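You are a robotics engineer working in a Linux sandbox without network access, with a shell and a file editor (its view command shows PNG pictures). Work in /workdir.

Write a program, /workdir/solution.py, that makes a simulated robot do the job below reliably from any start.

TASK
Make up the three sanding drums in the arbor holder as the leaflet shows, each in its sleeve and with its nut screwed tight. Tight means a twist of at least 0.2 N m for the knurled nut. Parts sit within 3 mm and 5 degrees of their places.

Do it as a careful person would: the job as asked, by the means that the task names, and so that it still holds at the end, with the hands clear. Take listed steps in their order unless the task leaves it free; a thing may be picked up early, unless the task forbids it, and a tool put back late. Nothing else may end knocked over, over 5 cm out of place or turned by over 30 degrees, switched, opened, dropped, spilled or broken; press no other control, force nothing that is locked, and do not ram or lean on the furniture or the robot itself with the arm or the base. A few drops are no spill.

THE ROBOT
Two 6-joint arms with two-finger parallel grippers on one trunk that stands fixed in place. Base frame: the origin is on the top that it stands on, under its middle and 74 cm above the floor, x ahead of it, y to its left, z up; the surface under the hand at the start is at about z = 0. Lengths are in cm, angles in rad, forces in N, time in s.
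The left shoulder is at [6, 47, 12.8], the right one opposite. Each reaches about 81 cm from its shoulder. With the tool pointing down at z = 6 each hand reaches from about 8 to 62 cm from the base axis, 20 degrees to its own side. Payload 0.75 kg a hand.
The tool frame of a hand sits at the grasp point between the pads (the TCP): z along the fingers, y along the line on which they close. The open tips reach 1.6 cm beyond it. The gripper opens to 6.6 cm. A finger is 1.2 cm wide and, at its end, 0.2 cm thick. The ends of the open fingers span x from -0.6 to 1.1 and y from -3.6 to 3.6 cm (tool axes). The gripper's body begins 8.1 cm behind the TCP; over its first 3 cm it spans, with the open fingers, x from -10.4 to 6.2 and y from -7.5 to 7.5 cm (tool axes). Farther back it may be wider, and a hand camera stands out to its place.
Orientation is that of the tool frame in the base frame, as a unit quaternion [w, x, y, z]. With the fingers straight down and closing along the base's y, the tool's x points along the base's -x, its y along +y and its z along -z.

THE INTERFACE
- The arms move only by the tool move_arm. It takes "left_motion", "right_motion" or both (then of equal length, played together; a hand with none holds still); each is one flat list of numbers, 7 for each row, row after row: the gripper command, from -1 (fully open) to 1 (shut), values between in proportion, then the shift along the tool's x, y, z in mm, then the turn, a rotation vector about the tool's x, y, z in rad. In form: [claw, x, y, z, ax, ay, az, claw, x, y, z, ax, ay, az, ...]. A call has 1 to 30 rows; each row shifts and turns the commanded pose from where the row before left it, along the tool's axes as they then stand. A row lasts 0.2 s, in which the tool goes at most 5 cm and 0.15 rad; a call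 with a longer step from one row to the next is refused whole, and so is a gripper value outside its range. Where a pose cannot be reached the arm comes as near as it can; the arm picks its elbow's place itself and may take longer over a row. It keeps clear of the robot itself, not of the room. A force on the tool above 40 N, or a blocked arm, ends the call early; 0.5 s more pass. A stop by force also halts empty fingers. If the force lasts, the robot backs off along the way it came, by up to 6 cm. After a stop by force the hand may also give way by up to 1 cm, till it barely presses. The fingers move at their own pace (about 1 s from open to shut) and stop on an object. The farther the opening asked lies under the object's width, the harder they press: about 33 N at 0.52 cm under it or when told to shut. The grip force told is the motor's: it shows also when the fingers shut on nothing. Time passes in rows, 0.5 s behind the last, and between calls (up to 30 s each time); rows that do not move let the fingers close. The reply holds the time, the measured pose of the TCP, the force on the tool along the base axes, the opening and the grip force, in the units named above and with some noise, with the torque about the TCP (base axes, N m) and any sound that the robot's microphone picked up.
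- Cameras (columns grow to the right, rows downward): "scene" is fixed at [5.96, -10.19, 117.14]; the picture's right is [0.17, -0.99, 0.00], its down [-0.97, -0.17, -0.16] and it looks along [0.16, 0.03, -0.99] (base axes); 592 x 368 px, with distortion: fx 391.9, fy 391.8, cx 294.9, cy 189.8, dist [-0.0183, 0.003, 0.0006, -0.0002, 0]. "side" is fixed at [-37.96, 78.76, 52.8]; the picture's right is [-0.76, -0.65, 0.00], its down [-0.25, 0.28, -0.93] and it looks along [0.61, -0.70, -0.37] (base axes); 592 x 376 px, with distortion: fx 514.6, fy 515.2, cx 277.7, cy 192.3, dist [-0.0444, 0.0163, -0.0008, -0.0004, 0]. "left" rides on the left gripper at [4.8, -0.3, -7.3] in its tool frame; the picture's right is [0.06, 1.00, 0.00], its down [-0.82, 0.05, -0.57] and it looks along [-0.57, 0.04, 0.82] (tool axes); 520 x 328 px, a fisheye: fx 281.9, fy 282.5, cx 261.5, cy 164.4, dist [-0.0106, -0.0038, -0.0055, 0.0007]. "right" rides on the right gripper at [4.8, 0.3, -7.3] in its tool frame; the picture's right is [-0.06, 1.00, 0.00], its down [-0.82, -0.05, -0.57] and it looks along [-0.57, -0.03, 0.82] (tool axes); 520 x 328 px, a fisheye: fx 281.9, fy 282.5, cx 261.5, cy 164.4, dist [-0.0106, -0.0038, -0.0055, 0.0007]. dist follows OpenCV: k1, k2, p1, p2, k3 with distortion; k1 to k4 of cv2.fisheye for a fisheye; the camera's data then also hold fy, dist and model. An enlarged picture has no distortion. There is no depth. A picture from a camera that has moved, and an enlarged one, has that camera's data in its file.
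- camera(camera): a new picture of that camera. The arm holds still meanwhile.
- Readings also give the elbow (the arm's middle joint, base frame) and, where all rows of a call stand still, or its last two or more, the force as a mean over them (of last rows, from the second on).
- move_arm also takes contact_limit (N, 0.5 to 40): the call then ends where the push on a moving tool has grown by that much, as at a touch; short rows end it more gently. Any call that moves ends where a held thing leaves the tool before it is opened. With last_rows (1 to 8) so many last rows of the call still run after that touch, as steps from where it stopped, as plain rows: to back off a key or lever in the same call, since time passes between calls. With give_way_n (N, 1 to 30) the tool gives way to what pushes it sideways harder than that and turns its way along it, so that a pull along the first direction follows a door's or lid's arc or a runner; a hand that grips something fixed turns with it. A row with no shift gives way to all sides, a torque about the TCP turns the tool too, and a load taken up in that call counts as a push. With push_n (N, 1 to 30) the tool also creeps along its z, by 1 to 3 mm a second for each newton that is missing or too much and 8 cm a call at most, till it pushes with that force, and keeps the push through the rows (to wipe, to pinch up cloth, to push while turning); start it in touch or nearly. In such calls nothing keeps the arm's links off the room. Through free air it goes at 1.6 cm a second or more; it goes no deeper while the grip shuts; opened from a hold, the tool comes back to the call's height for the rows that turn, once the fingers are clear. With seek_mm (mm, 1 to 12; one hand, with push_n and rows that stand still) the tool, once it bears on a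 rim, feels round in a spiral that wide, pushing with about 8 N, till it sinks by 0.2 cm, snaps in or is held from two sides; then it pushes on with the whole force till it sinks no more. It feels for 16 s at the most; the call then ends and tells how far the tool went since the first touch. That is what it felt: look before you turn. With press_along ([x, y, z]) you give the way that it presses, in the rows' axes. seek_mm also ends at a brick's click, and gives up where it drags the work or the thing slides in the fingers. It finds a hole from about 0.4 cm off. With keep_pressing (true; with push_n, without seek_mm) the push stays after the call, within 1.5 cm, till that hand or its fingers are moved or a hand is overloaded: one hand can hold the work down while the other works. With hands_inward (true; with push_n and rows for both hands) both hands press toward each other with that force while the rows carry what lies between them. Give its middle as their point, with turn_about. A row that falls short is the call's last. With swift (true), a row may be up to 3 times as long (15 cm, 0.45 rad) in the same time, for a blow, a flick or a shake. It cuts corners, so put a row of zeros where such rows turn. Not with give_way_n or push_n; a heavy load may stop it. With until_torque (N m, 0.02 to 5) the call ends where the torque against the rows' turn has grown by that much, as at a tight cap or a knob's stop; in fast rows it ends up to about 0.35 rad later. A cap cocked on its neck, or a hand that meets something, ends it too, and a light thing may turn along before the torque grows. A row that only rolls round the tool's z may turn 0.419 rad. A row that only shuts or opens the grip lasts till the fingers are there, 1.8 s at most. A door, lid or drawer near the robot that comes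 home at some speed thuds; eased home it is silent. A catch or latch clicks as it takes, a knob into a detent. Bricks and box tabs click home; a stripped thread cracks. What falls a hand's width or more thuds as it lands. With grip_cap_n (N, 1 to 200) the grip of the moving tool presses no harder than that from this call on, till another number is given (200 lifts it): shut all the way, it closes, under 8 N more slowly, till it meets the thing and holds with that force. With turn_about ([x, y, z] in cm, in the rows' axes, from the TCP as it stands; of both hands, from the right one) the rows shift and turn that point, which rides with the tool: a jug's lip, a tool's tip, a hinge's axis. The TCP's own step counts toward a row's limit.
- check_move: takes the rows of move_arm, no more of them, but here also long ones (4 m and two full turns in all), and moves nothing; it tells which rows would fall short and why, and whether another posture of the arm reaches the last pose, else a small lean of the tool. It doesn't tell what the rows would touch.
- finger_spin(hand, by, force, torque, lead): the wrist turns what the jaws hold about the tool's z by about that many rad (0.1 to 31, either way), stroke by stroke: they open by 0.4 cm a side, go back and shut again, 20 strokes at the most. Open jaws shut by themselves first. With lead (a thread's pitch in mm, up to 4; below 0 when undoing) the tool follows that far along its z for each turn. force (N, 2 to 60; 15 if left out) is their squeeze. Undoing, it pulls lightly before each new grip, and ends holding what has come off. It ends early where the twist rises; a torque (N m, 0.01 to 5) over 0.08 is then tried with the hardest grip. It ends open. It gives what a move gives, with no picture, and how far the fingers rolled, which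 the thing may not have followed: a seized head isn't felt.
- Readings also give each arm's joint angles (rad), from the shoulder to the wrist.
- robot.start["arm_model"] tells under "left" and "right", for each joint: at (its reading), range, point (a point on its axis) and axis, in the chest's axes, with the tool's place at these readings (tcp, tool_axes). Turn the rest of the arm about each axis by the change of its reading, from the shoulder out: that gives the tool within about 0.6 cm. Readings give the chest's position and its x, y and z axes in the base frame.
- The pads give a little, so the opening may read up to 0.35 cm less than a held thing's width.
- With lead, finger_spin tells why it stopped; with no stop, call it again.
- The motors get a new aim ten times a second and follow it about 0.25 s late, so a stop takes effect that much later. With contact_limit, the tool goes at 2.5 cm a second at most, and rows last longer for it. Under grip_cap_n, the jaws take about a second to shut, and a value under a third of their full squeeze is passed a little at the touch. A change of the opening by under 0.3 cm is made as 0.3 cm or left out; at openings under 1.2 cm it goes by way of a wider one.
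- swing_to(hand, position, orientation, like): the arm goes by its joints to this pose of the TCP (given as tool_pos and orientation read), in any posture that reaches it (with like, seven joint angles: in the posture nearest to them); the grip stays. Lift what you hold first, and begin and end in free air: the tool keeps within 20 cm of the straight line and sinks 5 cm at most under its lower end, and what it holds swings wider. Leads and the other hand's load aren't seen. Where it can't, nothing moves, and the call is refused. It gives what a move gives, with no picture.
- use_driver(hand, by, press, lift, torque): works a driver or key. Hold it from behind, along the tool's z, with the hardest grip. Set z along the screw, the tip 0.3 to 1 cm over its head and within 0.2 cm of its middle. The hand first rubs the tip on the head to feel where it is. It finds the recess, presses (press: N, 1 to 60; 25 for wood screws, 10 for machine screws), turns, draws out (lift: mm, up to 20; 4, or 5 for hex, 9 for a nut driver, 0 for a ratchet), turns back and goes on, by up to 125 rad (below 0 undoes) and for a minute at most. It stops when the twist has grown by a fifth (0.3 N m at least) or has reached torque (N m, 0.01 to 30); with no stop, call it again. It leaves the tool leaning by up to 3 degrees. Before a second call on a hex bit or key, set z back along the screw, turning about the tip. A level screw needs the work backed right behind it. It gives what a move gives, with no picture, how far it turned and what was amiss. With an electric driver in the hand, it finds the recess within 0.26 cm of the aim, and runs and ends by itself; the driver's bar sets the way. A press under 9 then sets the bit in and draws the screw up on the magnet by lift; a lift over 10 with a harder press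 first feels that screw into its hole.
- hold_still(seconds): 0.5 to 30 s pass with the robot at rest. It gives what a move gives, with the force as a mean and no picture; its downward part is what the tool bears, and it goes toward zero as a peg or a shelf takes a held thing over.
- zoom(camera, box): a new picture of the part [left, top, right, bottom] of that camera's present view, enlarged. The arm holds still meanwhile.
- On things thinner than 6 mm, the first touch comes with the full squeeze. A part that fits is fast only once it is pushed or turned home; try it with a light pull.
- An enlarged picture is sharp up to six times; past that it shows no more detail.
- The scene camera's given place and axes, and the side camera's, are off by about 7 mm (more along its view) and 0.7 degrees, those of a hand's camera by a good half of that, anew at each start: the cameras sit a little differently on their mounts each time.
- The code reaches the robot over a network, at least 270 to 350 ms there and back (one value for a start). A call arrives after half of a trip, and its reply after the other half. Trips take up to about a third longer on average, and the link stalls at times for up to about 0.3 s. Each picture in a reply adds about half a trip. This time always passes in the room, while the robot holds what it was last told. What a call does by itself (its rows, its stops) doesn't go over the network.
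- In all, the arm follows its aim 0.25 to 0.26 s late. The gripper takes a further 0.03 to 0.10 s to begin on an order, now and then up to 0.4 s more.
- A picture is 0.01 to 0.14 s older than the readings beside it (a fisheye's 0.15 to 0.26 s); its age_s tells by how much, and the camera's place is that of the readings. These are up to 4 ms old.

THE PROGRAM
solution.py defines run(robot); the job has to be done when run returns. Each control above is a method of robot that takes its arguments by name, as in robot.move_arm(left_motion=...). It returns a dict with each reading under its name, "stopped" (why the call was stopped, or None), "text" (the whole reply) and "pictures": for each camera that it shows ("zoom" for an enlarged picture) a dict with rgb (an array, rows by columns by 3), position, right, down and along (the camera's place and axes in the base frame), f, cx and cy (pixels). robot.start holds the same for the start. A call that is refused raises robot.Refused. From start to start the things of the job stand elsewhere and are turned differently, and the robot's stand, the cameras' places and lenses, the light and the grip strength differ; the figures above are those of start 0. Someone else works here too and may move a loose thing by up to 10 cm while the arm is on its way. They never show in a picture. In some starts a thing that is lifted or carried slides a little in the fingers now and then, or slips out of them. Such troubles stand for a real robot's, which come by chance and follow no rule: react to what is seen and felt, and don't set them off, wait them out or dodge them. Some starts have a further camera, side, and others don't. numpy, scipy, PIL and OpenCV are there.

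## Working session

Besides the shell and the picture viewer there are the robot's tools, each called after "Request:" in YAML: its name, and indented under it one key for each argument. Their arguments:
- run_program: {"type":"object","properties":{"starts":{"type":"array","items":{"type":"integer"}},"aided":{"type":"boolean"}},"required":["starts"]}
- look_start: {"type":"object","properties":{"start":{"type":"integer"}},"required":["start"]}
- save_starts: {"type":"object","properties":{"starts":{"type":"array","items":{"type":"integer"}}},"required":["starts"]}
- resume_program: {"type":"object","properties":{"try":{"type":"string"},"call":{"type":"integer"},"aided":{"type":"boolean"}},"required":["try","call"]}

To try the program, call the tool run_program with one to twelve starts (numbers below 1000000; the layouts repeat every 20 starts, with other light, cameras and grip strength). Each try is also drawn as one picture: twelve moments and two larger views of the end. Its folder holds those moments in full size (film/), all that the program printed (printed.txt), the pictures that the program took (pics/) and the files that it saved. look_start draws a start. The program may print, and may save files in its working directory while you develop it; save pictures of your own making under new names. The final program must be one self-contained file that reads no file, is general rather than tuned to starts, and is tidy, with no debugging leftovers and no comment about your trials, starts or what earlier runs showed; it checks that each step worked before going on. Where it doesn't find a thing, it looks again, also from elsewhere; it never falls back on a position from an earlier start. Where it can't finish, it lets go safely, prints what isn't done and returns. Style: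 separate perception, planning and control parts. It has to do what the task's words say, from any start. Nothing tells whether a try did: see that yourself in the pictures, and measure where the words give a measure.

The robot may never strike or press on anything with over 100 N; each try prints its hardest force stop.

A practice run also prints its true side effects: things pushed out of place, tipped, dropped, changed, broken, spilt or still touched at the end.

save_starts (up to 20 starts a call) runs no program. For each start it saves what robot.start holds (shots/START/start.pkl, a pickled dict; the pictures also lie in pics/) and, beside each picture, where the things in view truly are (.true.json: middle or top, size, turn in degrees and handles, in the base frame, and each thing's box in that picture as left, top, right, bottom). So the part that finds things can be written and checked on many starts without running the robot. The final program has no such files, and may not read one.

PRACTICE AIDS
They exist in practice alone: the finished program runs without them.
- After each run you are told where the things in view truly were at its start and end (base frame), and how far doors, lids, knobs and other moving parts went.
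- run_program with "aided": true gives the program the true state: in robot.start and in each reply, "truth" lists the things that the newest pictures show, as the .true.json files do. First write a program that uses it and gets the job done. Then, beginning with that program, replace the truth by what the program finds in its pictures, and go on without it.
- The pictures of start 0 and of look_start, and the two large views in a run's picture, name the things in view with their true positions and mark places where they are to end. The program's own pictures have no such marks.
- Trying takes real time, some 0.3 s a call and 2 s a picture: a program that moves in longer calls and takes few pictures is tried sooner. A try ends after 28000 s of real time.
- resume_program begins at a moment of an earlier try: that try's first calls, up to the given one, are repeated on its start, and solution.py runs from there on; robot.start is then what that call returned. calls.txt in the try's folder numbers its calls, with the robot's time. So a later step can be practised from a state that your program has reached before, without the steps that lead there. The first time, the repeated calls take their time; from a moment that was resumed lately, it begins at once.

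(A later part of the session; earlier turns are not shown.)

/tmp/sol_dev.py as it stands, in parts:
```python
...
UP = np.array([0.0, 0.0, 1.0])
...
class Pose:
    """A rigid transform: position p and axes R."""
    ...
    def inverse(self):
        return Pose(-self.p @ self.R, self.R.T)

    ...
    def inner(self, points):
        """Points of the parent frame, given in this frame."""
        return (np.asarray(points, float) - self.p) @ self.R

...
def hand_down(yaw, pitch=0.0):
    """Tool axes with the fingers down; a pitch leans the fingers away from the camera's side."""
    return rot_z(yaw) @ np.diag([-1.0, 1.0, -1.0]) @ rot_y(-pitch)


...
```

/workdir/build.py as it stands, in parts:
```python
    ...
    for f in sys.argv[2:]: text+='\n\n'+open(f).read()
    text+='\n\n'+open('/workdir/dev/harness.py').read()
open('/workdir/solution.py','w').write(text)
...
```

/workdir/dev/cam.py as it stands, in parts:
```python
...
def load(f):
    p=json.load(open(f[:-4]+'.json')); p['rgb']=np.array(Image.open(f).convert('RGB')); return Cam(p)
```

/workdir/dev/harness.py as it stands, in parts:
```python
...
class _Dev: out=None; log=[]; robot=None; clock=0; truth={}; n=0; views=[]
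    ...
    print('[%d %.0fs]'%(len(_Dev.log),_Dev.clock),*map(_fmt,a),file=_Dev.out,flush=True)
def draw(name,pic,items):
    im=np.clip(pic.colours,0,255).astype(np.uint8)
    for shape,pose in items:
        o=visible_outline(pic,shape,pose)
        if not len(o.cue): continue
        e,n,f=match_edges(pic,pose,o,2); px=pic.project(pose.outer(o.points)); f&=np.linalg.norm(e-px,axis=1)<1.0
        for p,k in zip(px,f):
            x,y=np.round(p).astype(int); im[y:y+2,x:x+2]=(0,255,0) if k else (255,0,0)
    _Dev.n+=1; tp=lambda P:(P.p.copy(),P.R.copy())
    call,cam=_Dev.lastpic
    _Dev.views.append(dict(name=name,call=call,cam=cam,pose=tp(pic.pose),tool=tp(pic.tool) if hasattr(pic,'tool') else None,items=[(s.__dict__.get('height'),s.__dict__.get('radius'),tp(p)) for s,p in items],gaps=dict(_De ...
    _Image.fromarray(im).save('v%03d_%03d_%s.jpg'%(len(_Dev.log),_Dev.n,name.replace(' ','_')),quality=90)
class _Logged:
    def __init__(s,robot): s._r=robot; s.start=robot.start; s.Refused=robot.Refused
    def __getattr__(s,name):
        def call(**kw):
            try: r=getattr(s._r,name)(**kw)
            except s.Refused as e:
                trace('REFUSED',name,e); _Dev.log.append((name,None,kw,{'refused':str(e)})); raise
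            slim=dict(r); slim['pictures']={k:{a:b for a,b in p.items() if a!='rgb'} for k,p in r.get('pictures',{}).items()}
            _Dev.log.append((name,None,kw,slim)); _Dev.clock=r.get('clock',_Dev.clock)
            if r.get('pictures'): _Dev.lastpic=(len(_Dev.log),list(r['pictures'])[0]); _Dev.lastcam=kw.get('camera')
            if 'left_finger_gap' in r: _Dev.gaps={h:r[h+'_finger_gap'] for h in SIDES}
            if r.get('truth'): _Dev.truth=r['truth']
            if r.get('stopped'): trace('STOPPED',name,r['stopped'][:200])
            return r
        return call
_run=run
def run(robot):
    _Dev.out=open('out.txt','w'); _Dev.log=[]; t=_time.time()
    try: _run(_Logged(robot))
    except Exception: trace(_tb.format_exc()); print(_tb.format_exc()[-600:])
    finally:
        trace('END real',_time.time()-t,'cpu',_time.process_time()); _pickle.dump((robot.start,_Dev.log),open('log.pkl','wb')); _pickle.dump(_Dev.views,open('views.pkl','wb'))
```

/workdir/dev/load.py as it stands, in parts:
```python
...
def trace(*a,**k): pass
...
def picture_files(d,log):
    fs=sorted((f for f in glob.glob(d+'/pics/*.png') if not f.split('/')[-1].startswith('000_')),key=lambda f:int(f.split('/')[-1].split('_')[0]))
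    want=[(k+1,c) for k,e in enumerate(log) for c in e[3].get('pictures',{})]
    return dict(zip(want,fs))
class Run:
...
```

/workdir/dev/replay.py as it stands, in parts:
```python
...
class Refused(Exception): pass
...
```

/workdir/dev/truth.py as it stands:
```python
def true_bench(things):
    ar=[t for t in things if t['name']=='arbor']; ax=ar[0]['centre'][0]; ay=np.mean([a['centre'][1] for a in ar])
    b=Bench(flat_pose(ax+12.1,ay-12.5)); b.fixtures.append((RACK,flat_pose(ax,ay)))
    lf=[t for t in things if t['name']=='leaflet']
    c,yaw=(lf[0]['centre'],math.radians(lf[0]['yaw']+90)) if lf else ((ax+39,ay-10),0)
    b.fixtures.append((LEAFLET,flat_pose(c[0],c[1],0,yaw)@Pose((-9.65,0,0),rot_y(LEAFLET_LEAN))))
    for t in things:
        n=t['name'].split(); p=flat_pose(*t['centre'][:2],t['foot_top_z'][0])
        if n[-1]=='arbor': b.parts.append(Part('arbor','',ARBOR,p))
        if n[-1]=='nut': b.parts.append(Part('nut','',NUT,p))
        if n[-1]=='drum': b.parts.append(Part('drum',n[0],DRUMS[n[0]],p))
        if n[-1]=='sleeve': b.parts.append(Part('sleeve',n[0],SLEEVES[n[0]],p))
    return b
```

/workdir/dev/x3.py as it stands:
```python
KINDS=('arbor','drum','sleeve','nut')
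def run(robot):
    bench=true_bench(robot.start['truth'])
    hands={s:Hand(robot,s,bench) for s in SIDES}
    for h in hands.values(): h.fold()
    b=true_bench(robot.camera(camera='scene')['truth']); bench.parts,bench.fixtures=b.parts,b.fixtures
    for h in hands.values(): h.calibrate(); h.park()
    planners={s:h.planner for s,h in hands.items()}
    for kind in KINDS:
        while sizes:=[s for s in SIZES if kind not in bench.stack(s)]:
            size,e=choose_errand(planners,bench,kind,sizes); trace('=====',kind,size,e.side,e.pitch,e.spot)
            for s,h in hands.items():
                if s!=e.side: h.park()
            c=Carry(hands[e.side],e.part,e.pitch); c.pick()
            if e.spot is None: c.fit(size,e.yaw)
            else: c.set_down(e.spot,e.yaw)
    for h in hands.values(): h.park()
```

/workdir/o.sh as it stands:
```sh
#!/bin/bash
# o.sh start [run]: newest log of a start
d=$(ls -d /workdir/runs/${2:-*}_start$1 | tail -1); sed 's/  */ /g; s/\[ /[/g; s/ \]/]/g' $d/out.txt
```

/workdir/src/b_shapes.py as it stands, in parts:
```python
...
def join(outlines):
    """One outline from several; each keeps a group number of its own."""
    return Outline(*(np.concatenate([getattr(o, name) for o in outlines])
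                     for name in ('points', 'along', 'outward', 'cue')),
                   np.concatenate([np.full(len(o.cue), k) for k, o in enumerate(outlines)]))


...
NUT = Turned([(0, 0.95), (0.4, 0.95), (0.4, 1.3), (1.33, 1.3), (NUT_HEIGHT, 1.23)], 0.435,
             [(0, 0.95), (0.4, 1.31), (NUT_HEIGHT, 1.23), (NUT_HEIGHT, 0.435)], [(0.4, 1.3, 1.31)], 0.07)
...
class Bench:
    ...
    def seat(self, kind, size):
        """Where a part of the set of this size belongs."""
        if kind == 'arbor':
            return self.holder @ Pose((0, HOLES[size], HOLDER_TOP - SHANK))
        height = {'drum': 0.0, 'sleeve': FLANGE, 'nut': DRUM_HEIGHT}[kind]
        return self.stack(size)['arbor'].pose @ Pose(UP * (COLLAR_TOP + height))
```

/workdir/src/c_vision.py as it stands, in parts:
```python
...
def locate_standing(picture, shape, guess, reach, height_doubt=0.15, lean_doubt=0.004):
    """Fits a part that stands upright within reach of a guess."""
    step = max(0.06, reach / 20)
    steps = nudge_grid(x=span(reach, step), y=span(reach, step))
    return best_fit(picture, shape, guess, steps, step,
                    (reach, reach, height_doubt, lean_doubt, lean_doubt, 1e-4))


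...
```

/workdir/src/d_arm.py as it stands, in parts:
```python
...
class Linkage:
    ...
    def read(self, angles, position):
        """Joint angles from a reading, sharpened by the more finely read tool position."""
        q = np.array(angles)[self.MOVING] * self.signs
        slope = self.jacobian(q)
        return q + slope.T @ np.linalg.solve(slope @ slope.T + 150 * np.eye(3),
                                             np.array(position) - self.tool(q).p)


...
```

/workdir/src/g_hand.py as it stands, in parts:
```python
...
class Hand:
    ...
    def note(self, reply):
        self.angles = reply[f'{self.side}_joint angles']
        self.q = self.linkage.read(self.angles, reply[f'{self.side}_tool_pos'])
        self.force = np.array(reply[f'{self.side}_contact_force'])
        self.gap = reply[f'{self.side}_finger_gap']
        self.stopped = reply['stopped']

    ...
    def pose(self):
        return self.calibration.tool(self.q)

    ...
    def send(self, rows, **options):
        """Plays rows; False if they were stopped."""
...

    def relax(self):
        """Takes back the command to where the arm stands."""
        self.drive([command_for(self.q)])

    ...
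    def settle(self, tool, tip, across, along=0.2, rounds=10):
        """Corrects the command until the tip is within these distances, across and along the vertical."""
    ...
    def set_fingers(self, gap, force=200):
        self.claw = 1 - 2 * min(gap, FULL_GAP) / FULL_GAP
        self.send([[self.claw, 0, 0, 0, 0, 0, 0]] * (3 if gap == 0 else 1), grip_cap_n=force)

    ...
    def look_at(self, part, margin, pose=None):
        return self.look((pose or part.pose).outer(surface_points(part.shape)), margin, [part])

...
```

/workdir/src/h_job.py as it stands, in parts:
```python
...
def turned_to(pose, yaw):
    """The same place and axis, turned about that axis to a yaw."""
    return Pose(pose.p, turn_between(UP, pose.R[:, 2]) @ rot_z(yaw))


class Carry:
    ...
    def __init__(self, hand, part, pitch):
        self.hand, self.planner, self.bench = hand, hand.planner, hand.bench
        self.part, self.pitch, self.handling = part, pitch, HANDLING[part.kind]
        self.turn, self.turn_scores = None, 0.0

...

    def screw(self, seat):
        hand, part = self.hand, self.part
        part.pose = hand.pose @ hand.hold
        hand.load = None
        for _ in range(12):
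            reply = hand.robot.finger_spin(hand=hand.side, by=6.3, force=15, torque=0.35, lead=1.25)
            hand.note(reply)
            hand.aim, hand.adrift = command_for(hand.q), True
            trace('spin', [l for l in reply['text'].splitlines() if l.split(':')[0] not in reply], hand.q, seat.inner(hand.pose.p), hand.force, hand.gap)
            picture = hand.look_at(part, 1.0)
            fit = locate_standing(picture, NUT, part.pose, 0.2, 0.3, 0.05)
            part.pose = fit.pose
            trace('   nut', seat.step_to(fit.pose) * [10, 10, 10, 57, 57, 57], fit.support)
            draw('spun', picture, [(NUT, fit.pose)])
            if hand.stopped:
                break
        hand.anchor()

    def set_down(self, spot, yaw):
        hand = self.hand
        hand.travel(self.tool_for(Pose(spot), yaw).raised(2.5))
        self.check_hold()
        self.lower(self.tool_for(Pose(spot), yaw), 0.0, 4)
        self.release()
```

View /workdir/start0/pics/000_scene.png

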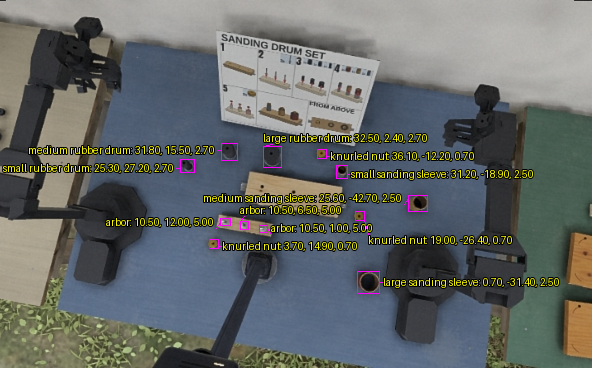

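```bash
cd /workdir && cat > dev/t13.py <<'E'
exec(open('/workdir/dev/load.py').read())
r=Run('017_start1')
for c in (424,455,461,463,465):
    e=r.log[c-1]; print(c,e[0],e[2]); print('\n'.join(l for l in e[3]['text'].splitlines() if not l.startswith('left') and not l.startswith('chest') and 'truth' not in l)[:900]); print([k for k in e[3]])
E
python3 dev/t13.py; cat runs/017_start1/printed.txt | head -40; ls runs/017_start1 | grep -v '^v[0-9]'
```

```text
424 finger_spin {'hand': 'right', 'by': 6.3, 'force': 15, 'torque': 0.35, 'lead': 1.25}
clock: 687.0
right_tool_pos: [37.15, -1.16, 11.37]
right_orientation: [-0.032, 0.868, 0.495, -0.015]
right_contact_force: [4.5, 7.8, 2.8]
right_wrist_torque: [-0.06, 0.03, 0.0]
right_finger_gap: 2.5
right_grip_force: 12.8
right_joint angles: [0.948, 0.787, 0.0, 0.733, 0.07, 1.621, 3.058]
right_elbow: [20.81, -26.29, 29.79]
fingers rolled: 3.648
strokes: 6
stopped: the arm has no room for the strokes
['stopped', 'text', 'clock', 'left_tool_pos', 'left_orientation', 'left_contact_force', 'left_wrist_torque', 'left_finger_gap', 'left_grip_force', 'left_joint angles', 'left_elbow', 'right_tool_pos', 'right_orientation', 'right_contact_force', 'right_wrist_torque', 'right_finger_gap', 'right_grip_force', 'right_joint angles', 'right_elbow', 'chest position', 'chest axes', 'fingers rolled', 'strokes', 'truth', 'pictures']
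455 finger_spin {'hand': 'right', 'by': 6.3, 'force': 15, 'torque': 0.35, 'lead': 1.25}
clock: 800.0
right_tool_pos: [37.2, -10.18, 11.71]
right_orientation: [-0.025, 0.586, 0.81, 0.011]
right_contact_force: [-2.4, -2.9, -1.0]
right_mean force: [-2.26, -2.59, -1.01]
right_wrist_torque: [0.0, -0.06, 0.06]
right_finger_gap: 5.82
right_grip_force: 0.1
right_joint angles: [0.846, 0.452, 0.0, 1.304, 0.052, 1.37, 2.089]
right_elbow: [18.2, -33.2, 37.2]
fingers rolled: 6.301
strokes: 8
['stopped', 'text', 'clock', 'left_tool_pos', 'left_orientation', 'left_contact_force', 'left_mean force', 'left_wrist_torque', 'left_finger_gap', 'left_grip_force', 'left_joint angles', 'left_elbow', 'right_tool_pos', 'right_orientation', 'right_contact_force', 'right_mean force', 'right_wrist_torque', 'right_finger_gap', 'right_grip_force', 'right_joint angles', 'right_elbow', 'chest position', 'chest axes', 'fingers rolled', 'strokes', 'truth', 'pictures']
461 finger_spin {'hand': 'right', 'by': 6.3, 'force': 15, 'torque': 0.35, 'lead': 1.25}
clock: 984.0
right_tool_pos: [37.36, -10.15, 10.89]
right_orientation: [-0.017, -0.152, 0.988, 0.022]
right_contact_force: [2.0, 2.1, 0.1]
right_mean force: [1.76, 1.61, 0.04]
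right_wrist_torque: [0.0, 0.01, 0.04]
right_finger_gap: 3.97
right_grip_force: 0.1
right_joint angles: [0.843, 0.471, 0.0, 1.302, 0.058, 1.367, 0.527]
right_elbow: [18.6, -32.9, 36.81]
fingers rolled: 6.301
strokes: 4
['stopped', 'text', 'clock', 'left_tool_pos', 'left_orientation', 'left_contact_force', 'left_mean force', 'left_wrist_torque', 'left_finger_gap', 'left_grip_force', 'left_joint angles', 'left_elbow', 'right_tool_pos', 'right_orientation', 'right_contact_force', 'right_mean force', 'right_wrist_torque', 'right_finger_gap', 'right_grip_force', 'right_joint angles', 'right_elbow', 'chest position', 'chest axes', 'fingers rolled', 'strokes', 'truth', 'pictures']
463 finger_spin {'hand': 'right', 'by': 6.3, 'force': 15, 'torque': 0.35, 'lead': 1.25}
clock: 1045.9
right_tool_pos: [37.27, -10.26, 9.5]
right_orientation: [-0.034, 0.9, 0.434, -0.013]
right_contact_force: [0.6, 1.4, 1.2]
right_mean force: [0.17, 0.43, 1.37]
right_wrist_torque: [0.0, 0.03, 0.02]
right_finger_gap: 6.59
right_grip_force: 0.0
right_joint angles: [0.834, 0.478, 0.0, 1.337, 0.077, 1.326, 3.058]
right_elbow: [18.8, -32.81, 36.69]
fingers rolled: 4.66
strokes: 4
['stopped', 'text', 'clock', 'left_tool_pos', 'left_orientation', 'left_contact_force', 'left_mean force', 'left_wrist_torque', 'left_finger_gap', 'left_grip_force', 'left_joint angles', 'left_elbow', 'right_tool_pos', 'right_orientation', 'right_contact_force', 'right_mean force', 'right_wrist_torque', 'right_finger_gap', 'right_grip_force', 'right_joint angles', 'right_elbow', 'chest position', 'chest axes', 'fingers rolled', 'strokes', 'truth', 'pictures']
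465 finger_spin {'hand': 'right', 'by': 6.3, 'force': 15, 'torque': 0.35, 'lead': 1.25}
clock: 1119.5
right_tool_pos: [37.43, -9.88, 10.62]
right_orientation: [-0.035, 0.387, 0.921, 0.022]
right_contact_force: [2.4, 1.7, 0.9]
right_mean force: [2.09, 2.42, 0.78]
right_wrist_torque: [0.08, -0.1, 0.01]
right_finger_gap: 3.81
right_grip_force: 11.9
right_joint angles: [0.834, 0.471, 0.0, 1.311, 0.084, 1.34, 1.613]
right_elbow: [18.7, -32.99, 36.79]
fingers rolled: 2.182
strokes: 3
stopped: the grip shut on nothing
['stopped', 'text', 'clock', 'left_tool_pos', 'left_orientation', 'left_contact_force', 'left_mean force', 'left_wrist_torque', 'left_finger_gap', 'left_grip_force', 'left_joint angles', 'left_elbow', 'right_tool_pos', 'right_orientation', 'right_contact_force', 'right_mean force', 'right_wrist_torque', 'right_finger_gap', 'right_grip_force', 'right_joint angles', 'right_elbow', 'chest position', 'chest axes', 'fingers rolled', 'strokes', 'truth', 'pictures']
calls.txt
film
film.png
log.pkl
moves.pkl
out.txt
pics
printed.txt
solution.py
views.pkl
```

```bash
cd /workdir && df -h . | tail -1; du -sh runs; python3 - <<'E'
import re
s=open('dev/harness.py').read()
s=s.replace('''    def __init__(s,robot): s._r=robot; s.start=robot.start; s.Refused=robot.Refused
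    def __getattr__(s,name):
        def call(**kw):
            try: r=getattr(s._r,name)(**kw)
''','''    def __init__(s,robot):
        s._r=robot; s.start=robot.start; s.Refused=robot.Refused; s._old=[]
        if globals().get('RESUME'):
            import glob
            d,n=RESUME; d='/workdir/runs/'+d; s.start,log=_pickle.load(open(d+'/log.pkl','rb')); s._old=log[:n]
            fs=sorted((f for f in glob.glob(d+'/pics/*.png') if not f.split('/')[-1].startswith('000_')),key=lambda f:int(f.split('/')[-1].split('_')[0]))
            fresh=[p for e in log for p in e[3].get('pictures',{}).values() if 'file' not in p]
            for p,f in zip(fresh,fs[len(fs)-len(fresh):]): p['file']=f
    def _answer(s,name,kw):
        k=len(_Dev.log)
        if k>=len(s._old): return getattr(s._r,name)(**kw)
        assert s._old[k][0]==name,('replay differs at',k,name,s._old[k][0])
        r=dict(s._old[k][3])
        if 'refused' in r: raise s.Refused(r['refused'])
        r['pictures']={c:dict(p,rgb=np.array(_Image.open(p['file']).convert('RGB'))) for c,p in r.get('pictures',{}).items()}
        return r
    def __getattr__(s,name):
        def call(**kw):
            try: r=s._answer(name,kw)
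''')
s=s.replace('''    try: _run(_Logged(robot))''','''    logged=_Logged(robot)
    try: _run(logged)''').replace("_pickle.dump((robot.start,_Dev.log)","_pickle.dump((logged.start,_Dev.log)")
s=s.replace('''def draw(name,pic,items):
''','''def draw(name,pic,items):
    if globals().get('RESUME') and len(_Dev.log)<RESUME[1]: return
''')
open('dev/harness.py','w').write(s)

s=open('dev/load.py').read()
s=s.replace('''    want=[(k+1,c) for k,e in enumerate(log) for c in e[3].get('pictures',{})]
    return dict(zip(want,fs))''','''    want=[(k+1,c) for k,e in enumerate(log) for c,p in e[3].get('pictures',{}).items() if 'file' not in p]
    old={(k+1,c):p['file'] for k,e in enumerate(log) for c,p in e[3].get('pictures',{}).items() if 'file' in p}
    return {**old,**dict(zip(want,fs[len(fs)-len(want):]))}''')
open('dev/load.py','w').write(s)

s=open('src/g_hand.py').read()
s=s.replace('''        self.gap = reply[f'{self.side}_finger_gap']
''','''        self.twist = reply[f'{self.side}_wrist_torque'][2]
        self.gap = reply[f'{self.side}_finger_gap']
''')
s=s.replace('''    def relax(self):''','''    def roll(self, angle, step=0.4, **options):
        """Turns the last joint alone."""
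        count = int(abs(angle) / step) + 1
        self.aim = self.aim + np.eye(6)[5] * angle
        return self.send([[self.claw, 0, 0, 0, 0, 0, angle / count]] * count, **options)

    def relax(self):''')
open('src/g_hand.py','w').write(s)

s=open('src/h_job.py').read()
a=s.index('    def screw(self, seat):'); b=s.index('    def set_down(')
s=s[:a]+'''    def screw(self, seat):
        hand, part = self.hand, self.part
        part.pose = hand.pose @ hand.hold
        hand.load = None
        last = 9
        for stroke in range(9):
            todo = 2.75 - hand.aim[5]
            for k in range(3):
                hand.roll(todo / 3)
                trace('   roll', hand.q[5], 'lag', hand.aim[5] - hand.q[5], 'T', hand.twist, 'F', hand.force, 'gap', hand.gap, seat.inner(hand.pose.p) * 10)
            hand.relax()
            hand.set_fingers(4.0)
            hand.roll(-2.75 - hand.aim[5])
            picture = hand.look_at(part, 1.0)
            fit = locate_standing(picture, NUT, turned_to(part.pose, 0), 0.2, 0.3, 0.02)
            part.pose = fit.pose
            height = seat.inner(fit.pose.p)[2]
            trace('   nut', seat.inner(fit.pose.p) * 10, fit.pose.tilt, fit.support, 'tool', seat.inner(hand.pose.p) * 10, 'T', hand.twist)
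            draw('spun', picture, [(NUT, fit.pose)])
            axes = turned_to(seat, hand.pose.yaw).R @ hand_down(0)
            hand.settle(Pose(seat.p + UP * (height + 1.9), axes), (0, 0, 1.6), 0.06, 0.08)
            if last - height < 0.04:
                break
            last = height
            hand.set_fingers(0, 10)
        hand.set_fingers(0, 200)
        for k in range(30):
            hand.roll(0.03)
            trace('   tighten', hand.q[5], 'lag', hand.aim[5] - hand.q[5], 'T', hand.twist, 'F', hand.force, 'gap', hand.gap)
            if abs(hand.twist) > 0.5:
                break
        hand.load, hand.hold = part, hand.pose.inverse() @ part.pose

'''+s[b:]
open('src/h_job.py','w').write(s)
E
echo "RESUME=('017_start1',423)" > dev/resume.py; python3 build.py dev dev/truth.py dev/x3.py dev/resume.py
```

```text
/dev/vda        252G  2.2G   79G   3% /
567M	runs
1542 lines
```

Request:
resume_program:
  try: "017_start1"
  call: 423
  aided: true

```text
start 1: the program ran to its end; ended at 960 s after 213 calls; force stops 2, the hardest at 56 N; side effects: drum nut1 is still touched; picture: runs/018_start1/film.png
truly, at the start (base frame, cm): arbor middle [25.5, 17.0, 5.0], turned -90.0 degrees; small rubber drum middle [54.9, 28.6, 2.7], turned -80.0 degrees; small sanding sleeve middle [11.8, -21.3, 2.5], turned 37.0 degrees; arbor middle [25.5, 11.5, 5.0], turned -73.0 degrees; medium rubber drum middle [40.4, 26.4, 2.7], turned 144.0 degrees; medium sanding sleeve middle [51.0, -4.6, 2.5], turned -12.0 degrees; arbor middle [25.5, 6.0, 5.0], turned -56.0 degrees; large rubber drum middle [11.5, 10.8, 2.7], turned 90.0 degrees; large sanding sleeve middle [24.3, -7.1, 2.5], turned -40.0 degrees; knurled nut middle [34.1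, 25.0, 0.7], turned 107.0 degrees; knurled nut middle [32.0, -18.9, 0.7], turned -166.0 degrees; knurled nut middle [25.9, -24.4, 0.7], turned 162.0 degrees; leaflet middle [65.9, -0.8, 13.3], turned -91.0 degrees
truly, at the end (base frame, cm): arbor middle [37.6, 8.5, 5.4], turned -90.0 degrees; small rubber drum middle [37.6, 8.5, 6.2], turned -134.0 degrees; small sanding sleeve middle [37.7, 8.4, 6.2], turned 23.0 degrees; arbor middle [37.6, -1.0, 5.4], turned -34.0 degrees; medium rubber drum middle [37.6, -1.0, 6.2], turned 111.0 degrees; medium sanding sleeve middle [37.5, -0.9, 6.2], turned -6.0 degrees; arbor middle [37.8, -10.3, 5.5], turned -90.0 degrees; large rubber drum middle [37.7, -10.3, 6.2], turned 56.0 degrees; large sanding sleeve middle [37.7, -10.3, 6.3], turned -53.0 degrees; knurled nut middle [34.1, 25.0, 0.7], turned 107.0 degrees; knurled nut middle [38.0, -10.1, 9.6], turned 153.0 degrees; knurled nut middle [37.6, -1.0, 10.2], turned -35.0 degrees; leaflet middle [65.9, -0.8, 13.3], turned -91.0 degrees
e "solution.py", line 1388, in fit
    self.screw(seat)
    ~~~~~~~~~~^^^^^^
  File "solution.py", line 1423, in screw
    hand.settle(Pose(seat.p + UP * (height + 1.9), axes), (0, 0, 1.6), 0.06, 0.08)
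    ~~~~~~~~~~~^^^^^^^^^^^^^^^^^^^^^^^^^^^^^^^^^^^^^^^^^^^^^^^^^^^^^^^^^^^^^^^^^^^
  File "solution.py", line 1202, in settle
    self.nudge(error - np.clip(0.3 * error, -0.003, 0.003), 1.0)
    ~~~~~~~~~~^^^^^^^^^^^^^^^^^^^^^^^^^^^^^^^^^^^^^^^^^^^^^^^^^^
  File "solution.py", line 1179, in nudge
    raise Trouble(f'the {self.side} arm was stopped')
<run_path>.Trouble: the right arm was stopped
```

```bash
cd /workdir && ./o.sh 1 018 | sed -n '/^\[422/,$p' | cut -c1-200 | head -150
```

```text
[422 636s] lower [0.1 1.66 -4.33] F [3.3 5.1 8.3]
[422 636s] left 0.767
[424 667s] roll 0.935 lag 0.009 T 0.050 F [-0.6 -0.4 2.4] gap 2.460 [-1.31 0.34 25.36]
[425 669s] roll 1.834 lag 0.013 T 0.070 F [-0.2 -0.6 1.2] gap 2.460 [-1.45 0.61 25.03]
[426 670s] roll 2.742 lag 0.008 T 0.090 F [0.6 0.4 2.8] gap 2.460 [-1.2 0.76 24.84]
[430 676s] nut [-0.37 0.36 7.15] 0.012 0.677 tool [-1.33 0.93 22.27] T 0.000
[434 681s] settle 4 [-0.14 0.05 -0.39]
[436 687s] roll -0.911 lag 0.006 T 0.170 F [-7.7 -15.8 1.3] gap 1.310 [8.16 -12.18 22.19]
[437 688s] STOPPED move_arm stopped in row 1 (right hand): the held thing left the tool; the commanded pose is now the measured one
[437 688s] roll -0.815 lag 0.000 T 0.020 F [-2.8 -3.2 -1.1] gap 0.000 [15.09 -11.7 23.57]
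[438 690s] roll 0.998 lag 0.015 T 0.070 F [-2.8 -4.5 1.] gap 0.000 [16.77 -13.33 24.61]
[442 696s] nut [-2.69 -1.04 7.26] 0.038 0.681 tool [26.49 -15.81 25.57] T -0.350
[452 708s] settle 9 [-0.95 -1.91 -2.03]
[454 711s] tighten -2.653 lag 0.008 T 0.090 F [-3. -2.5 -0.3] gap 2.430
[455 712s] tighten -2.621 lag 0.006 T 0.070 F [-2.4 -2.8 1.] gap 2.430
[456 713s] tighten -2.594 lag 0.009 T 0.050 F [-2.4 -2.5 0.] gap 2.430
[457 714s] tighten -2.564 lag 0.009 T 0.100 F [-1. 0.5 -0.4] gap 2.430
[458 715s] tighten -2.536 lag 0.011 T 0.110 F [-1.3 -0.8 0.4] gap 2.430
[459 716s] tighten -2.506 lag 0.011 T 0.090 F [-0.5 -1.3 -0.1] gap 2.430
[460 718s] tighten -2.475 lag 0.010 T 0.070 F [-0.9 -0.2 0.3] gap 2.430
[461 718s] tighten -2.445 lag 0.010 T 0.130 F [-1.2 -0.2 -0.5] gap 2.430
[462 720s] tighten -2.416 lag 0.011 T 0.080 F [-1.7 -0.7 0.1] gap 2.430
[463 721s] tighten -2.382 lag 0.007 T 0.080 F [-1.4 0.2 -0.4] gap 2.430
[464 722s] tighten -2.356 lag 0.011 T 0.100 F [-2.1 -1.4 0.] gap 2.430
[465 723s] tighten -2.323 lag 0.008 T 0.110 F [2.5 4.5 0.3] gap 2.430
[466 724s] tighten -2.293 lag 0.008 T 0.100 F [4.5 6.2 2.6] gap 2.430
[467 725s] tighten -2.267 lag 0.012 T 0.110 F [-4.3 -4.2 -5.8] gap 2.430
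[468 726s] tighten -2.234 lag 0.009 T 0.100 F [-3.7 -2.5 -4.5] gap 2.430
[469 727s] tighten -2.203 lag 0.008 T 0.040 F [-5.3 -6.6 -6.] gap 2.430
[470 728s] tighten -2.173 lag 0.008 T 0.100 F [-0.9 -0.5 -2.6] gap 2.430
[471 729s] tighten -2.143 lag 0.008 T 0.080 F [2.5 3.7 0.3] gap 2.430
[472 730s] tighten -2.115 lag 0.010 T 0.110 F [-2.4 -2.8 -3.6] gap 2.430
[473 731s] tighten -2.084 lag 0.009 T 0.080 F [3.8 6.3 2.9] gap 2.430
[474 732s] tighten -2.051 lag 0.006 T 0.090 F [-1.5 -1.6 -3.7] gap 2.430
[475 733s] tighten -2.025 lag 0.010 T 0.080 F [-1.8 -2.9 -4.1] gap 2.430
[476 734s] tighten -1.995 lag 0.010 T 0.060 F [-1.9 -2.2 -4.7] gap 2.430
[477 735s] tighten -1.958 lag 0.003 T 0.110 F [3.4 6.5 1.4] gap 2.430
[478 736s] tighten -1.932 lag 0.007 T 0.090 F [0.6 2. -1.7] gap 2.430
[479 737s] tighten -1.902 lag 0.007 T 0.100 F [1. 2.8 -0.8] gap 2.430
[480 738s] tighten -1.871 lag 0.006 T 0.060 F [-3.4 -3.5 -5.2] gap 2.430
[481 740s] tighten -1.845 lag 0.010 T 0.070 F [-3.8 -3.6 -5.9] gap 2.430
[482 741s] tighten -1.815 lag 0.010 T 0.040 F [-3.9 -3.7 -6.3] gap 2.430
[483 742s] tighten -1.785 lag 0.010 T 0.060 F [-2.2 -2. -3.9] gap 2.430
[487 746s] seated medium nut [0.04 1.14 6.96 -0.5 -0.39 0.] 130 230
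[487 746s] ===== nut large right 0.000 None
[491 753s] sight nut <[31.97 -18.9 0.05] tilt 0.1 yaw 0> moved [-0.03 0. 0.05] 148 229
[493 756s] settle 2 [0.37 -0.73 -0.1]
[494 756s] sight nut <[31.99 -18.91 0.06] tilt 0.2 yaw 0> moved [0.02 -0.01 0.01] 130 229
[496 760s] settle 1 [-0.38 0.24 1.12]
[497 762s] gap 2.460 width 2.600
[499 764s] hold nut [0.34 0.12 -0.52 -0. 0. 0.] 113 163 gap 2.460
[501 768s] hold nut [-0.05 0.05 -0.14 0.17 0.47 -0.] 106 162 gap 2.460
[502 768s] holder 0.066 [-0.08 0.12 0. -0. -0. 0.01] 77 81
[504 772s] settle 2 [-0.3 -0.55 -2.97]
[505 773s] lower [0.12 0.29 7.57] F [1.1 -0.2 1.]
[506 774s] lower [0.16 0.13 4.09] F [-1. -0.9 -0.1]
[507 775s] lower [0.51 0.71 2.65] F [0.9 0.4 1.]
[508 776s] lower [-1.97 0.57 -3.02] F [1.5 1.5 0.9]
[509 777s] lower [-0.98 0. -5.01] F [-0.3 0.4 3.2]
[510 778s] lower [-0.09 0.71 -4.86] F [1.6 1.1 8.8]
[511 779s] lower [-0.08 0.56 -4.97] F [2.1 2.1 10.7]
[511 779s] left 0.703
[513 781s] roll 0.923 lag 0.015 T 0.070 F [-0.2 -1.4 6.5] gap 2.460 [1.3 -0.44 26.42]
[514 782s] roll 1.827 lag 0.017 T 0.110 F [-2.2 -2.6 6.] gap 2.460 [1.17 -0.91 26.06]
[515 784s] roll 2.733 lag 0.017 T 0.060 F [0.7 0.6 12.] gap 2.460 [0.95 0.14 25.86]
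[519 790s] nut [-0.16 -0.5 6.83] 0.011 0.652 tool [0.74 -0.25 25.48] T -0.020
[529 801s] settle 9 [-0.31 1.53 -1.04]
[531 806s] roll -0.918 lag 0.015 T 0.060 F [0. -0.6 0.7] gap 2.560 [0.03 -0.66 23.28]
[532 807s] roll 0.908 lag 0.016 T 0.050 F [-1.6 -2.4 0.7] gap 2.560 [-1.31 -0.72 22.73]
[533 809s] roll 2.737 lag 0.013 T 0.080 F [0.4 0. -0.9] gap 2.560 [-0.78 0.01 22.52]
[537 815s] nut [-0.07 -0.33 5.51] 0.011 0.665 tool [-0.83 -0.33 21.95] T -0.020
[545 824s] settle 8 [-0.04 -0.14 0.09]
[547 829s] roll -0.916 lag 0.012 T 0.080 F [1.1 0.7 2.2] gap 2.500 [0.06 -1.63 24.68]
[548 830s] roll 0.908 lag 0.015 T 0.020 F [-1.7 -0.7 -0.3] gap 2.500 [-1.57 -0.24 24.23]
[549 832s] roll 2.733 lag 0.017 T 0.050 F [-0.9 -1.8 0.4] gap 2.500 [-0.96 0.62 24.09]
[553 838s] nut [-0.2 -0.48 4.29] 0.010 0.635 tool [-0.4 1.04 23.05] T -0.030
[563 850s] settle 9 [0.52 0.65 -0.53]
[565 854s] roll -0.915 lag 0.006 T 0.080 F [-5.8 -6.2 0.] gap 2.500 [1.19 -2.04 22.94]
[566 856s] roll 0.904 lag 0.017 T 0.100 F [-1.6 -2. 1.4] gap 2.500 [0.19 -0.41 22.64]
[567 858s] roll 2.731 lag 0.019 T 0.070 F [-3.7 -3.4 -0.9] gap 2.500 [0.54 0.59 22.4]
[571 864s] nut [-0.21 -0.76 3.46] 0.013 0.674 tool [0.99 1.49 21.36] T -0.070
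[581 875s] settle 9 [0.84 1.05 1.17]
[583 879s] roll -0.923 lag 0.014 T 0.120 F [-1.1 -0.5 2.9] gap 2.500 [2.18 -3.34 23.59]
[584 881s] roll 0.906 lag 0.015 T 0.070 F [1.4 2.4 3.] gap 2.500 [-0.08 0.16 23.47]
[585 883s] roll 2.737 lag 0.013 T 0.060 F [0.5 1.4 -0.7] gap 2.500 [0.44 0.63 23.54]
[589 889s] nut [-0.11 -0.83 2.21] 0.008 0.668 tool [0.27 0.26 23.06] T -0.060
[599 900s] settle 9 [1.44 0.79 -0.72]
[601 904s] roll -0.920 lag 0.017 T 0.100 F [-3.8 -6.2 0.] gap 2.500 [1.14 -2.06 20.8]
[602 906s] roll 0.909 lag 0.015 T 0.050 F [-2.4 -1.7 0.2] gap 2.500 [0.17 -0.06 20.88]
[603 908s] roll 2.733 lag 0.017 T 0.090 F [-3.2 -3.9 0.4] gap 2.500 [0.56 0.76 20.57]
[607 914s] nut [0.01 -0.63 1.44] 0.013 0.700 tool [1.34 0.97 19.68] T -0.050
[608 916s] settle 1 [0.55 0.15 -0.43]
[610 920s] roll -0.935 lag 0.018 T 0.080 F [1.1 1.1 -1.3] gap 2.560 [-0.32 -0.81 19.74]
[611 922s] roll 0.897 lag 0.019 T 0.070 F [0.4 1.8 0.1] gap 2.560 [-1.03 -0.49 19.68]
[612 924s] roll 2.730 lag 0.020 T 0.070 F [-0.1 -1. -0.2] gap 2.560 [-0.66 -0.19 19.45]
[616 930s] nut [-0.02 -0.77 0.19] 0.010 0.687 tool [-0.45 0.65 18.61] T -0.050
[626 941s] settle 9 [-0.5 -0.88 -2.47]
[628 945s] roll -0.925 lag 0.013 T 0.070 F [-1.3 -1.6 0.1] gap 2.500 [-0.93 -0.91 16.34]
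[629 947s] roll 0.904 lag 0.015 T 0.160 F [0.3 0.1 2.4] gap 2.500 [-3.05 -0.65 16.28]
[630 950s] STOPPED move_arm stopped in row 5 (right hand): the held thing left the tool; the commanded pose is now the measured one
[630 950s] roll 2.742 lag 0.000 T -0.010 F [0.4 2.1 -1.5] gap 0.000 [-5.43 14. 20.3]
[633 956s] STOPPED move_arm stopped in row 9 (right hand): the force on the tool passed its limit at 56 N (the readings are from after the stop); the commanded pose is now the measured one
[634 956s] nut [3.23 2.97 -0.73] 0.029 0.418 tool [-28.89 1.64 22.55] T -0.040
[636 959s] STOPPED move_arm stopped in row 3 (right hand): the force on the tool passed its limit at 49 N (the readings are from after the stop); the commanded pose is now the measured one
[636 959s] Traceback (most recent call last):
 File "solution.py", line 1539, in run
 try: _run(logged)
 ~~~~^^^^^^^^
 File "solution.py", line 1473, in run
 if e.spot is None: c.fit(size,e.yaw)
 ~~~~~^^^^^^^^^^^^
 File "solution.py", line 1388, in fit
 self.screw(seat)
 ~~~~~~~~~~^^^^^^
 File "solution.py", line 1423, in screw
 hand.settle(Pose(seat.p + UP * (height + 1.9), axes), (0, 0, 1.6), 0.06, 0.08)
 ~~~~~~~~~~~^^^^^^^^^^^^^^^^^^^^^^^^^^^^^^^^^^^^^^^^^^^^^^^^^^^^^^^^^^^^^^^^^^^
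 File "solution.py", line 1202, in settle
 self.nudge(error - np.clip(0.3 * error, -0.003, 0.003), 1.0)
 ~~~~~~~~~~^^^^^^^^^^^^^^^^^^^^^^^^^^^^^^^^^^^^^^^^^^^^^^^^^^
 File "solution.py", line 1179, in nudge
 raise Trouble(f'the {self.side} arm was stopped')
<run_path>.Trouble: the right arm was stopped

[636 959s] END real 351.547 cpu 34.476
```

```bash
cd /workdir && cat > dev/calls.py <<'E'
"""calls.py run side first last: the readings of some calls"""
import sys,pickle,glob,numpy as np
np.set_printoptions(precision=3,suppress=True,linewidth=220)
d=sorted(glob.glob('/workdir/runs/'+sys.argv[1]))[-1]; side=sys.argv[2]; start,log=pickle.load(open(d+'/log.pkl','rb'))
for c in range(int(sys.argv[3]),int(sys.argv[4])+1):
    n,_,kw,r=log[c-1]
    if side+'_tool_pos' not in r: print(c,n); continue
    m=np.reshape(kw.get(side+'_motion',[0]*7),(-1,7))
    f=lambda v:'['+' '.join('%g'%round(x,3) for x in v)+']'
    print(c,n[:4],'%.1f'%r['clock'],len(m),f(np.round(m[:,1:].sum(0),2)),'p',f(r[side+'_tool_pos']),'q',f(np.delete(r[side+'_joint angles'],2)),'F',f(r[side+'_contact_force']),'T',f(r[side+'_wrist_torque']),r[side+'_finger_gap'],r[side+'_grip_force'],(r['stopped'] or '')[:40])
E
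python3 dev/calls.py 018_start1 right 422 441; echo;  python3 dev/calls.py 018_start1 right 613 631
```

```text
422 move 635.6 1 [0.11 -0.15 2.5 -0 -0 0] p [37.34 -0.82 11.69] q [0.955 0.768 0.759 0.056 1.58 0.042] F [3.3 5.1 8.3] T [-0.07 0.07 0] 2.46 19.0 
423 zoom
424 move 667.2 3 [0 0 0 0 0 0.9] p [37.28 -0.82 11.66] q [0.955 0.763 0.768 0.058 1.574 0.935] F [-0.6 -0.4 2.4] T [-0.03 -0.1 0.05] 2.46 19.0 
425 move 668.7 3 [0 0 0 0 0 0.9] p [37.26 -0.8 11.63] q [0.955 0.761 0.773 0.058 1.567 1.834] F [-0.2 -0.6 1.2] T [0.1 -0.18 0.07] 2.46 19.2 
426 move 670.2 3 [0 0 0 0 0 0.9] p [37.29 -0.78 11.61] q [0.955 0.761 0.773 0.058 1.567 2.742] F [0.6 0.4 2.8] T [0.02 -0.03 0.09] 2.46 19.3 
427 move 671.3 1 [3.93 -2.54 -11.97 -0.01 0.03 -0.01] p [37.26 -0.8 11.72] q [0.956 0.764 0.763 0.056 1.576 2.747] F [-3.1 -4.6 -2.9] T [0.01 0.05 -0.02] 2.46 19.3 
428 move 672.6 1 [0 0 0 0 0 0] p [37.29 -0.72 11.91] q [0.956 0.764 0.757 0.056 1.578 2.747] F [-2.7 -4.8 -1.8] T [0.01 -0.03 -0.07] 3.97 0.1 
429 move 676.2 14 [0 0 0 0 0 -5.49] p [37.27 -0.77 11.35] q [0.956 0.764 0.775 0.056 1.562 -2.731] F [5.1 8.4 0.6] T [0.03 0.05 0] 3.97 0.0 
430 zoom
431 move 677.9 1 [1.36 2.24 1.98 -0 -0.02 0] p [37.13 -0.76 12.34] q [0.956 0.764 0.742 0.061 1.599 -2.749] F [-4.9 -6.9 -0.6] T [0.01 -0.05 -0.06] 3.97 0.0 
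432 move 679.1 1 [1.24 1.98 4.71 -0 -0.01 0.02] p [37.39 -0.84 12.05] q [0.949 0.771 0.74 0.068 1.597 -2.74] F [-2.9 -4.3 -0.6] T [-0.02 -0.05 0.07] 3.97 0.1 
433 move 680.2 1 [0.13 0.44 2.09 -0 -0 0] p [37.35 -0.9 11.67] q [0.949 0.78 0.735 0.068 1.602 -2.738] F [-4.6 -6.6 -1.8] T [0.03 0.01 0.02] 3.97 0.1 
434 move 681.2 1 [0.79 -0.21 -0.52 0 0.01 0] p [37.4 -0.85 11.71] q [0.949 0.785 0.726 0.068 1.606 -2.738] F [-4.9 -6.2 -2.1] T [0.08 -0.01 0.02] 3.97 0.1 
435 move 683.6 3 [0 0 0 0 0 0] p [37.54 -0.74 11.67] q [0.949 0.789 0.721 0.066 1.606 -2.738] F [-2.3 -3.2 0.4] T [-0.05 0.02 0.07] 2.53 9.2 
436 move 686.6 5 [0 0 0 0 0 1.83] p [38.23 -2.07 11.31] q [0.93 0.789 0.731 0.051 1.63 -0.911] F [-7.7 -15.8 1.3] T [0.05 0.05 0.17] 1.31 4.9 
437 move 688.2 5 [0 0 0 0 0 1.83] p [38.93 -2.03 11.46] q [0.92 0.789 0.726 0.051 1.611 -0.815] F [-2.8 -3.2 -1.1] T [0.02 -0.01 0.02] 0.0 2.9 stopped in row 1 (right hand): the held 
438 move 690.1 5 [0 0 0 0 0 1.83] p [39.1 -2.19 11.56] q [0.916 0.789 0.723 0.049 1.616 0.998] F [-2.8 -4.5 1] T [0.02 0.02 0.07] 0.0 2.2 
439 move 691.2 1 [-1.8 -1.43 -1.12 0 -0 -0.01] p [39.15 -2.19 11.56] q [0.916 0.789 0.723 0.049 1.614 1] F [2.8 1.7 2.3] T [-0.06 0.06 0.04] 0.0 2.6 
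440 move 692.8 1 [0 0 0 0 0 0] p [39.4 -2.32 11.44] q [0.911 0.785 0.731 0.047 1.606 0.997] F [1 -0.3 -1.4] T [0.07 -0.01 0.02] 4.0 0.3 
441 move 695.7 10 [0 0 0 0 0 -3.75] p [40.08 -2.45 11.65] q [0.904 0.785 0.726 0.038 1.593 -2.724] F [1.2 -1.4 -3.7] T [0.01 -0.06 -0.35] 4.03 1.0 

613 move 924.9 1 [-0.44 -0.08 1.63 0 0 -0.02] p [37.29 -10.19 11.09] q [0.84 0.449 1.332 0.068 1.333 2.731] F [2 0.9 0.1] T [-0.07 0.04 -0.02] 2.56 9.2 
614 move 926.1 1 [0 0 0 0 0 0] p [37.35 -10.11 11.09] q [0.84 0.449 1.332 0.07 1.328 2.726] F [1.7 2.9 -0.2] T [-0.05 -0.03 -0.04] 4.06 0.1 
615 move 929.8 14 [0 0 0 0 0 -5.48] p [37.3 -10.14 11.01] q [0.84 0.449 1.335 0.068 1.326 -2.745] F [2.6 2.8 -0.1] T [-0.07 0.03 -0.05] 4.06 0.0 
616 zoom
617 move 931.5 1 [0.78 0.33 -0.46 -0 -0 -0] p [37.24 -10.21 11.05] q [0.84 0.447 1.335 0.07 1.33 -2.752] F [0.1 -0.2 -0.7] T [0.03 -0.05 -0.05] 4.06 0.1 
618 move 932.5 1 [0.62 0.39 1.32 -0 -0 0.01] p [37.3 -10.31 11.17] q [0.84 0.447 1.33 0.065 1.339 -2.752] F [-2.4 -2.9 -0.6] T [0.02 -0.02 0.01] 4.06 0.2 
619 move 933.6 1 [1.63 -0.93 0.84 0 0.01 0] p [37.4 -10.18 11.36] q [0.84 0.447 1.325 0.065 1.337 -2.751] F [-3.8 -3.4 0] T [-0.06 0.01 0.06] 4.06 0.0 
620 move 934.6 1 [-3.09 1.53 5.2 -0.01 -0.01 0.01] p [37.5 -10.1 11.25] q [0.84 0.449 1.328 0.065 1.328 -2.747] F [1.5 0.4 2.8] T [-0.08 -0.01 0.03] 4.06 0.0 
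621 move 935.7 1 [-1.29 0.32 1.26 -0 -0.01 0] p [37.32 -10.29 10.87] q [0.84 0.449 1.34 0.065 1.325 -2.744] F [1.6 1.2 1.2] T [-0.03 0.03 0.02] 4.06 0.1 
622 move 936.7 1 [1.11 -0.95 -2.21 0 0 -0] p [37.21 -10.41 10.86] q [0.84 0.449 1.34 0.065 1.332 -2.742] F [-2.2 -3.2 -0.5] T [0.07 0.04 0.04] 4.06 0.0 
623 move 937.8 1 [1.43 -1.03 -1.41 0 0 -0.01] p [37.29 -10.28 11.1] q [0.84 0.45 1.33 0.065 1.339 -2.745] F [-2.9 -4.3 -0.1] T [0 -0.05 -0.05] 4.06 0.0 
624 move 938.8 1 [1.52 -0.71 0.28 0 0.01 0] p [37.48 -10.05 11.12] q [0.84 0.452 1.326 0.065 1.33 -2.745] F [-0.8 -1.8 0.3] T [-0.04 0.02 -0.02] 4.06 0.1 
625 move 939.8 1 [-4.24 2.1 3.23 -0.01 -0.01 0] p [37.42 -10.14 11.05] q [0.84 0.452 1.328 0.065 1.332 -2.745] F [0.8 0.8 0.9] T [-0.02 0 0.02] 4.06 0.1 
626 move 940.9 1 [-0.63 0.12 -0.63 0 -0 0] p [37.3 -10.28 10.81] q [0.84 0.452 1.335 0.065 1.332 -2.745] F [1.2 1.7 1] T [-0.04 0.02 0.01] 4.06 0.1 
627 move 943.3 3 [0 0 0 0 0 0] p [37.27 -10.28 10.79] q [0.84 0.452 1.335 0.065 1.332 -2.745] F [-0.3 -1 -0.4] T [0.09 -0.1 0.01] 2.5 7.8 
628 move 945.1 5 [0 0 0 0 0 1.83] p [37.25 -10.29 10.77] q [0.84 0.452 1.335 0.065 1.333 -0.925] F [-1.3 -1.6 0.1] T [0.11 -0.07 0.07] 2.5 8.2 
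629 move 947.1 5 [0 0 0 0 0 1.83] p [37.03 -10.26 10.77] q [0.841 0.454 1.335 0.068 1.339 0.904] F [0.3 0.1 2.4] T [-0.04 0.04 0.16] 2.5 8.5 
630 move 950.4 5 [0 0 0 0 0 1.83] p [36.81 -8.81 11.21] q [0.86 0.454 1.321 0.079 1.309 2.742] F [0.4 2.1 -1.5] T [-0.07 -0.02 -0.01] 0.0 26.0 stopped in row 5 (right hand): the held 
631 move 951.4 1 [0 0 0 0 0 0] p [36.82 -8.79 11.21] q [0.86 0.454 1.321 0.079 1.309 2.742] F [0.4 2.5 -0.9] T [0 0.01 0.05] 0.0 25.7 
```

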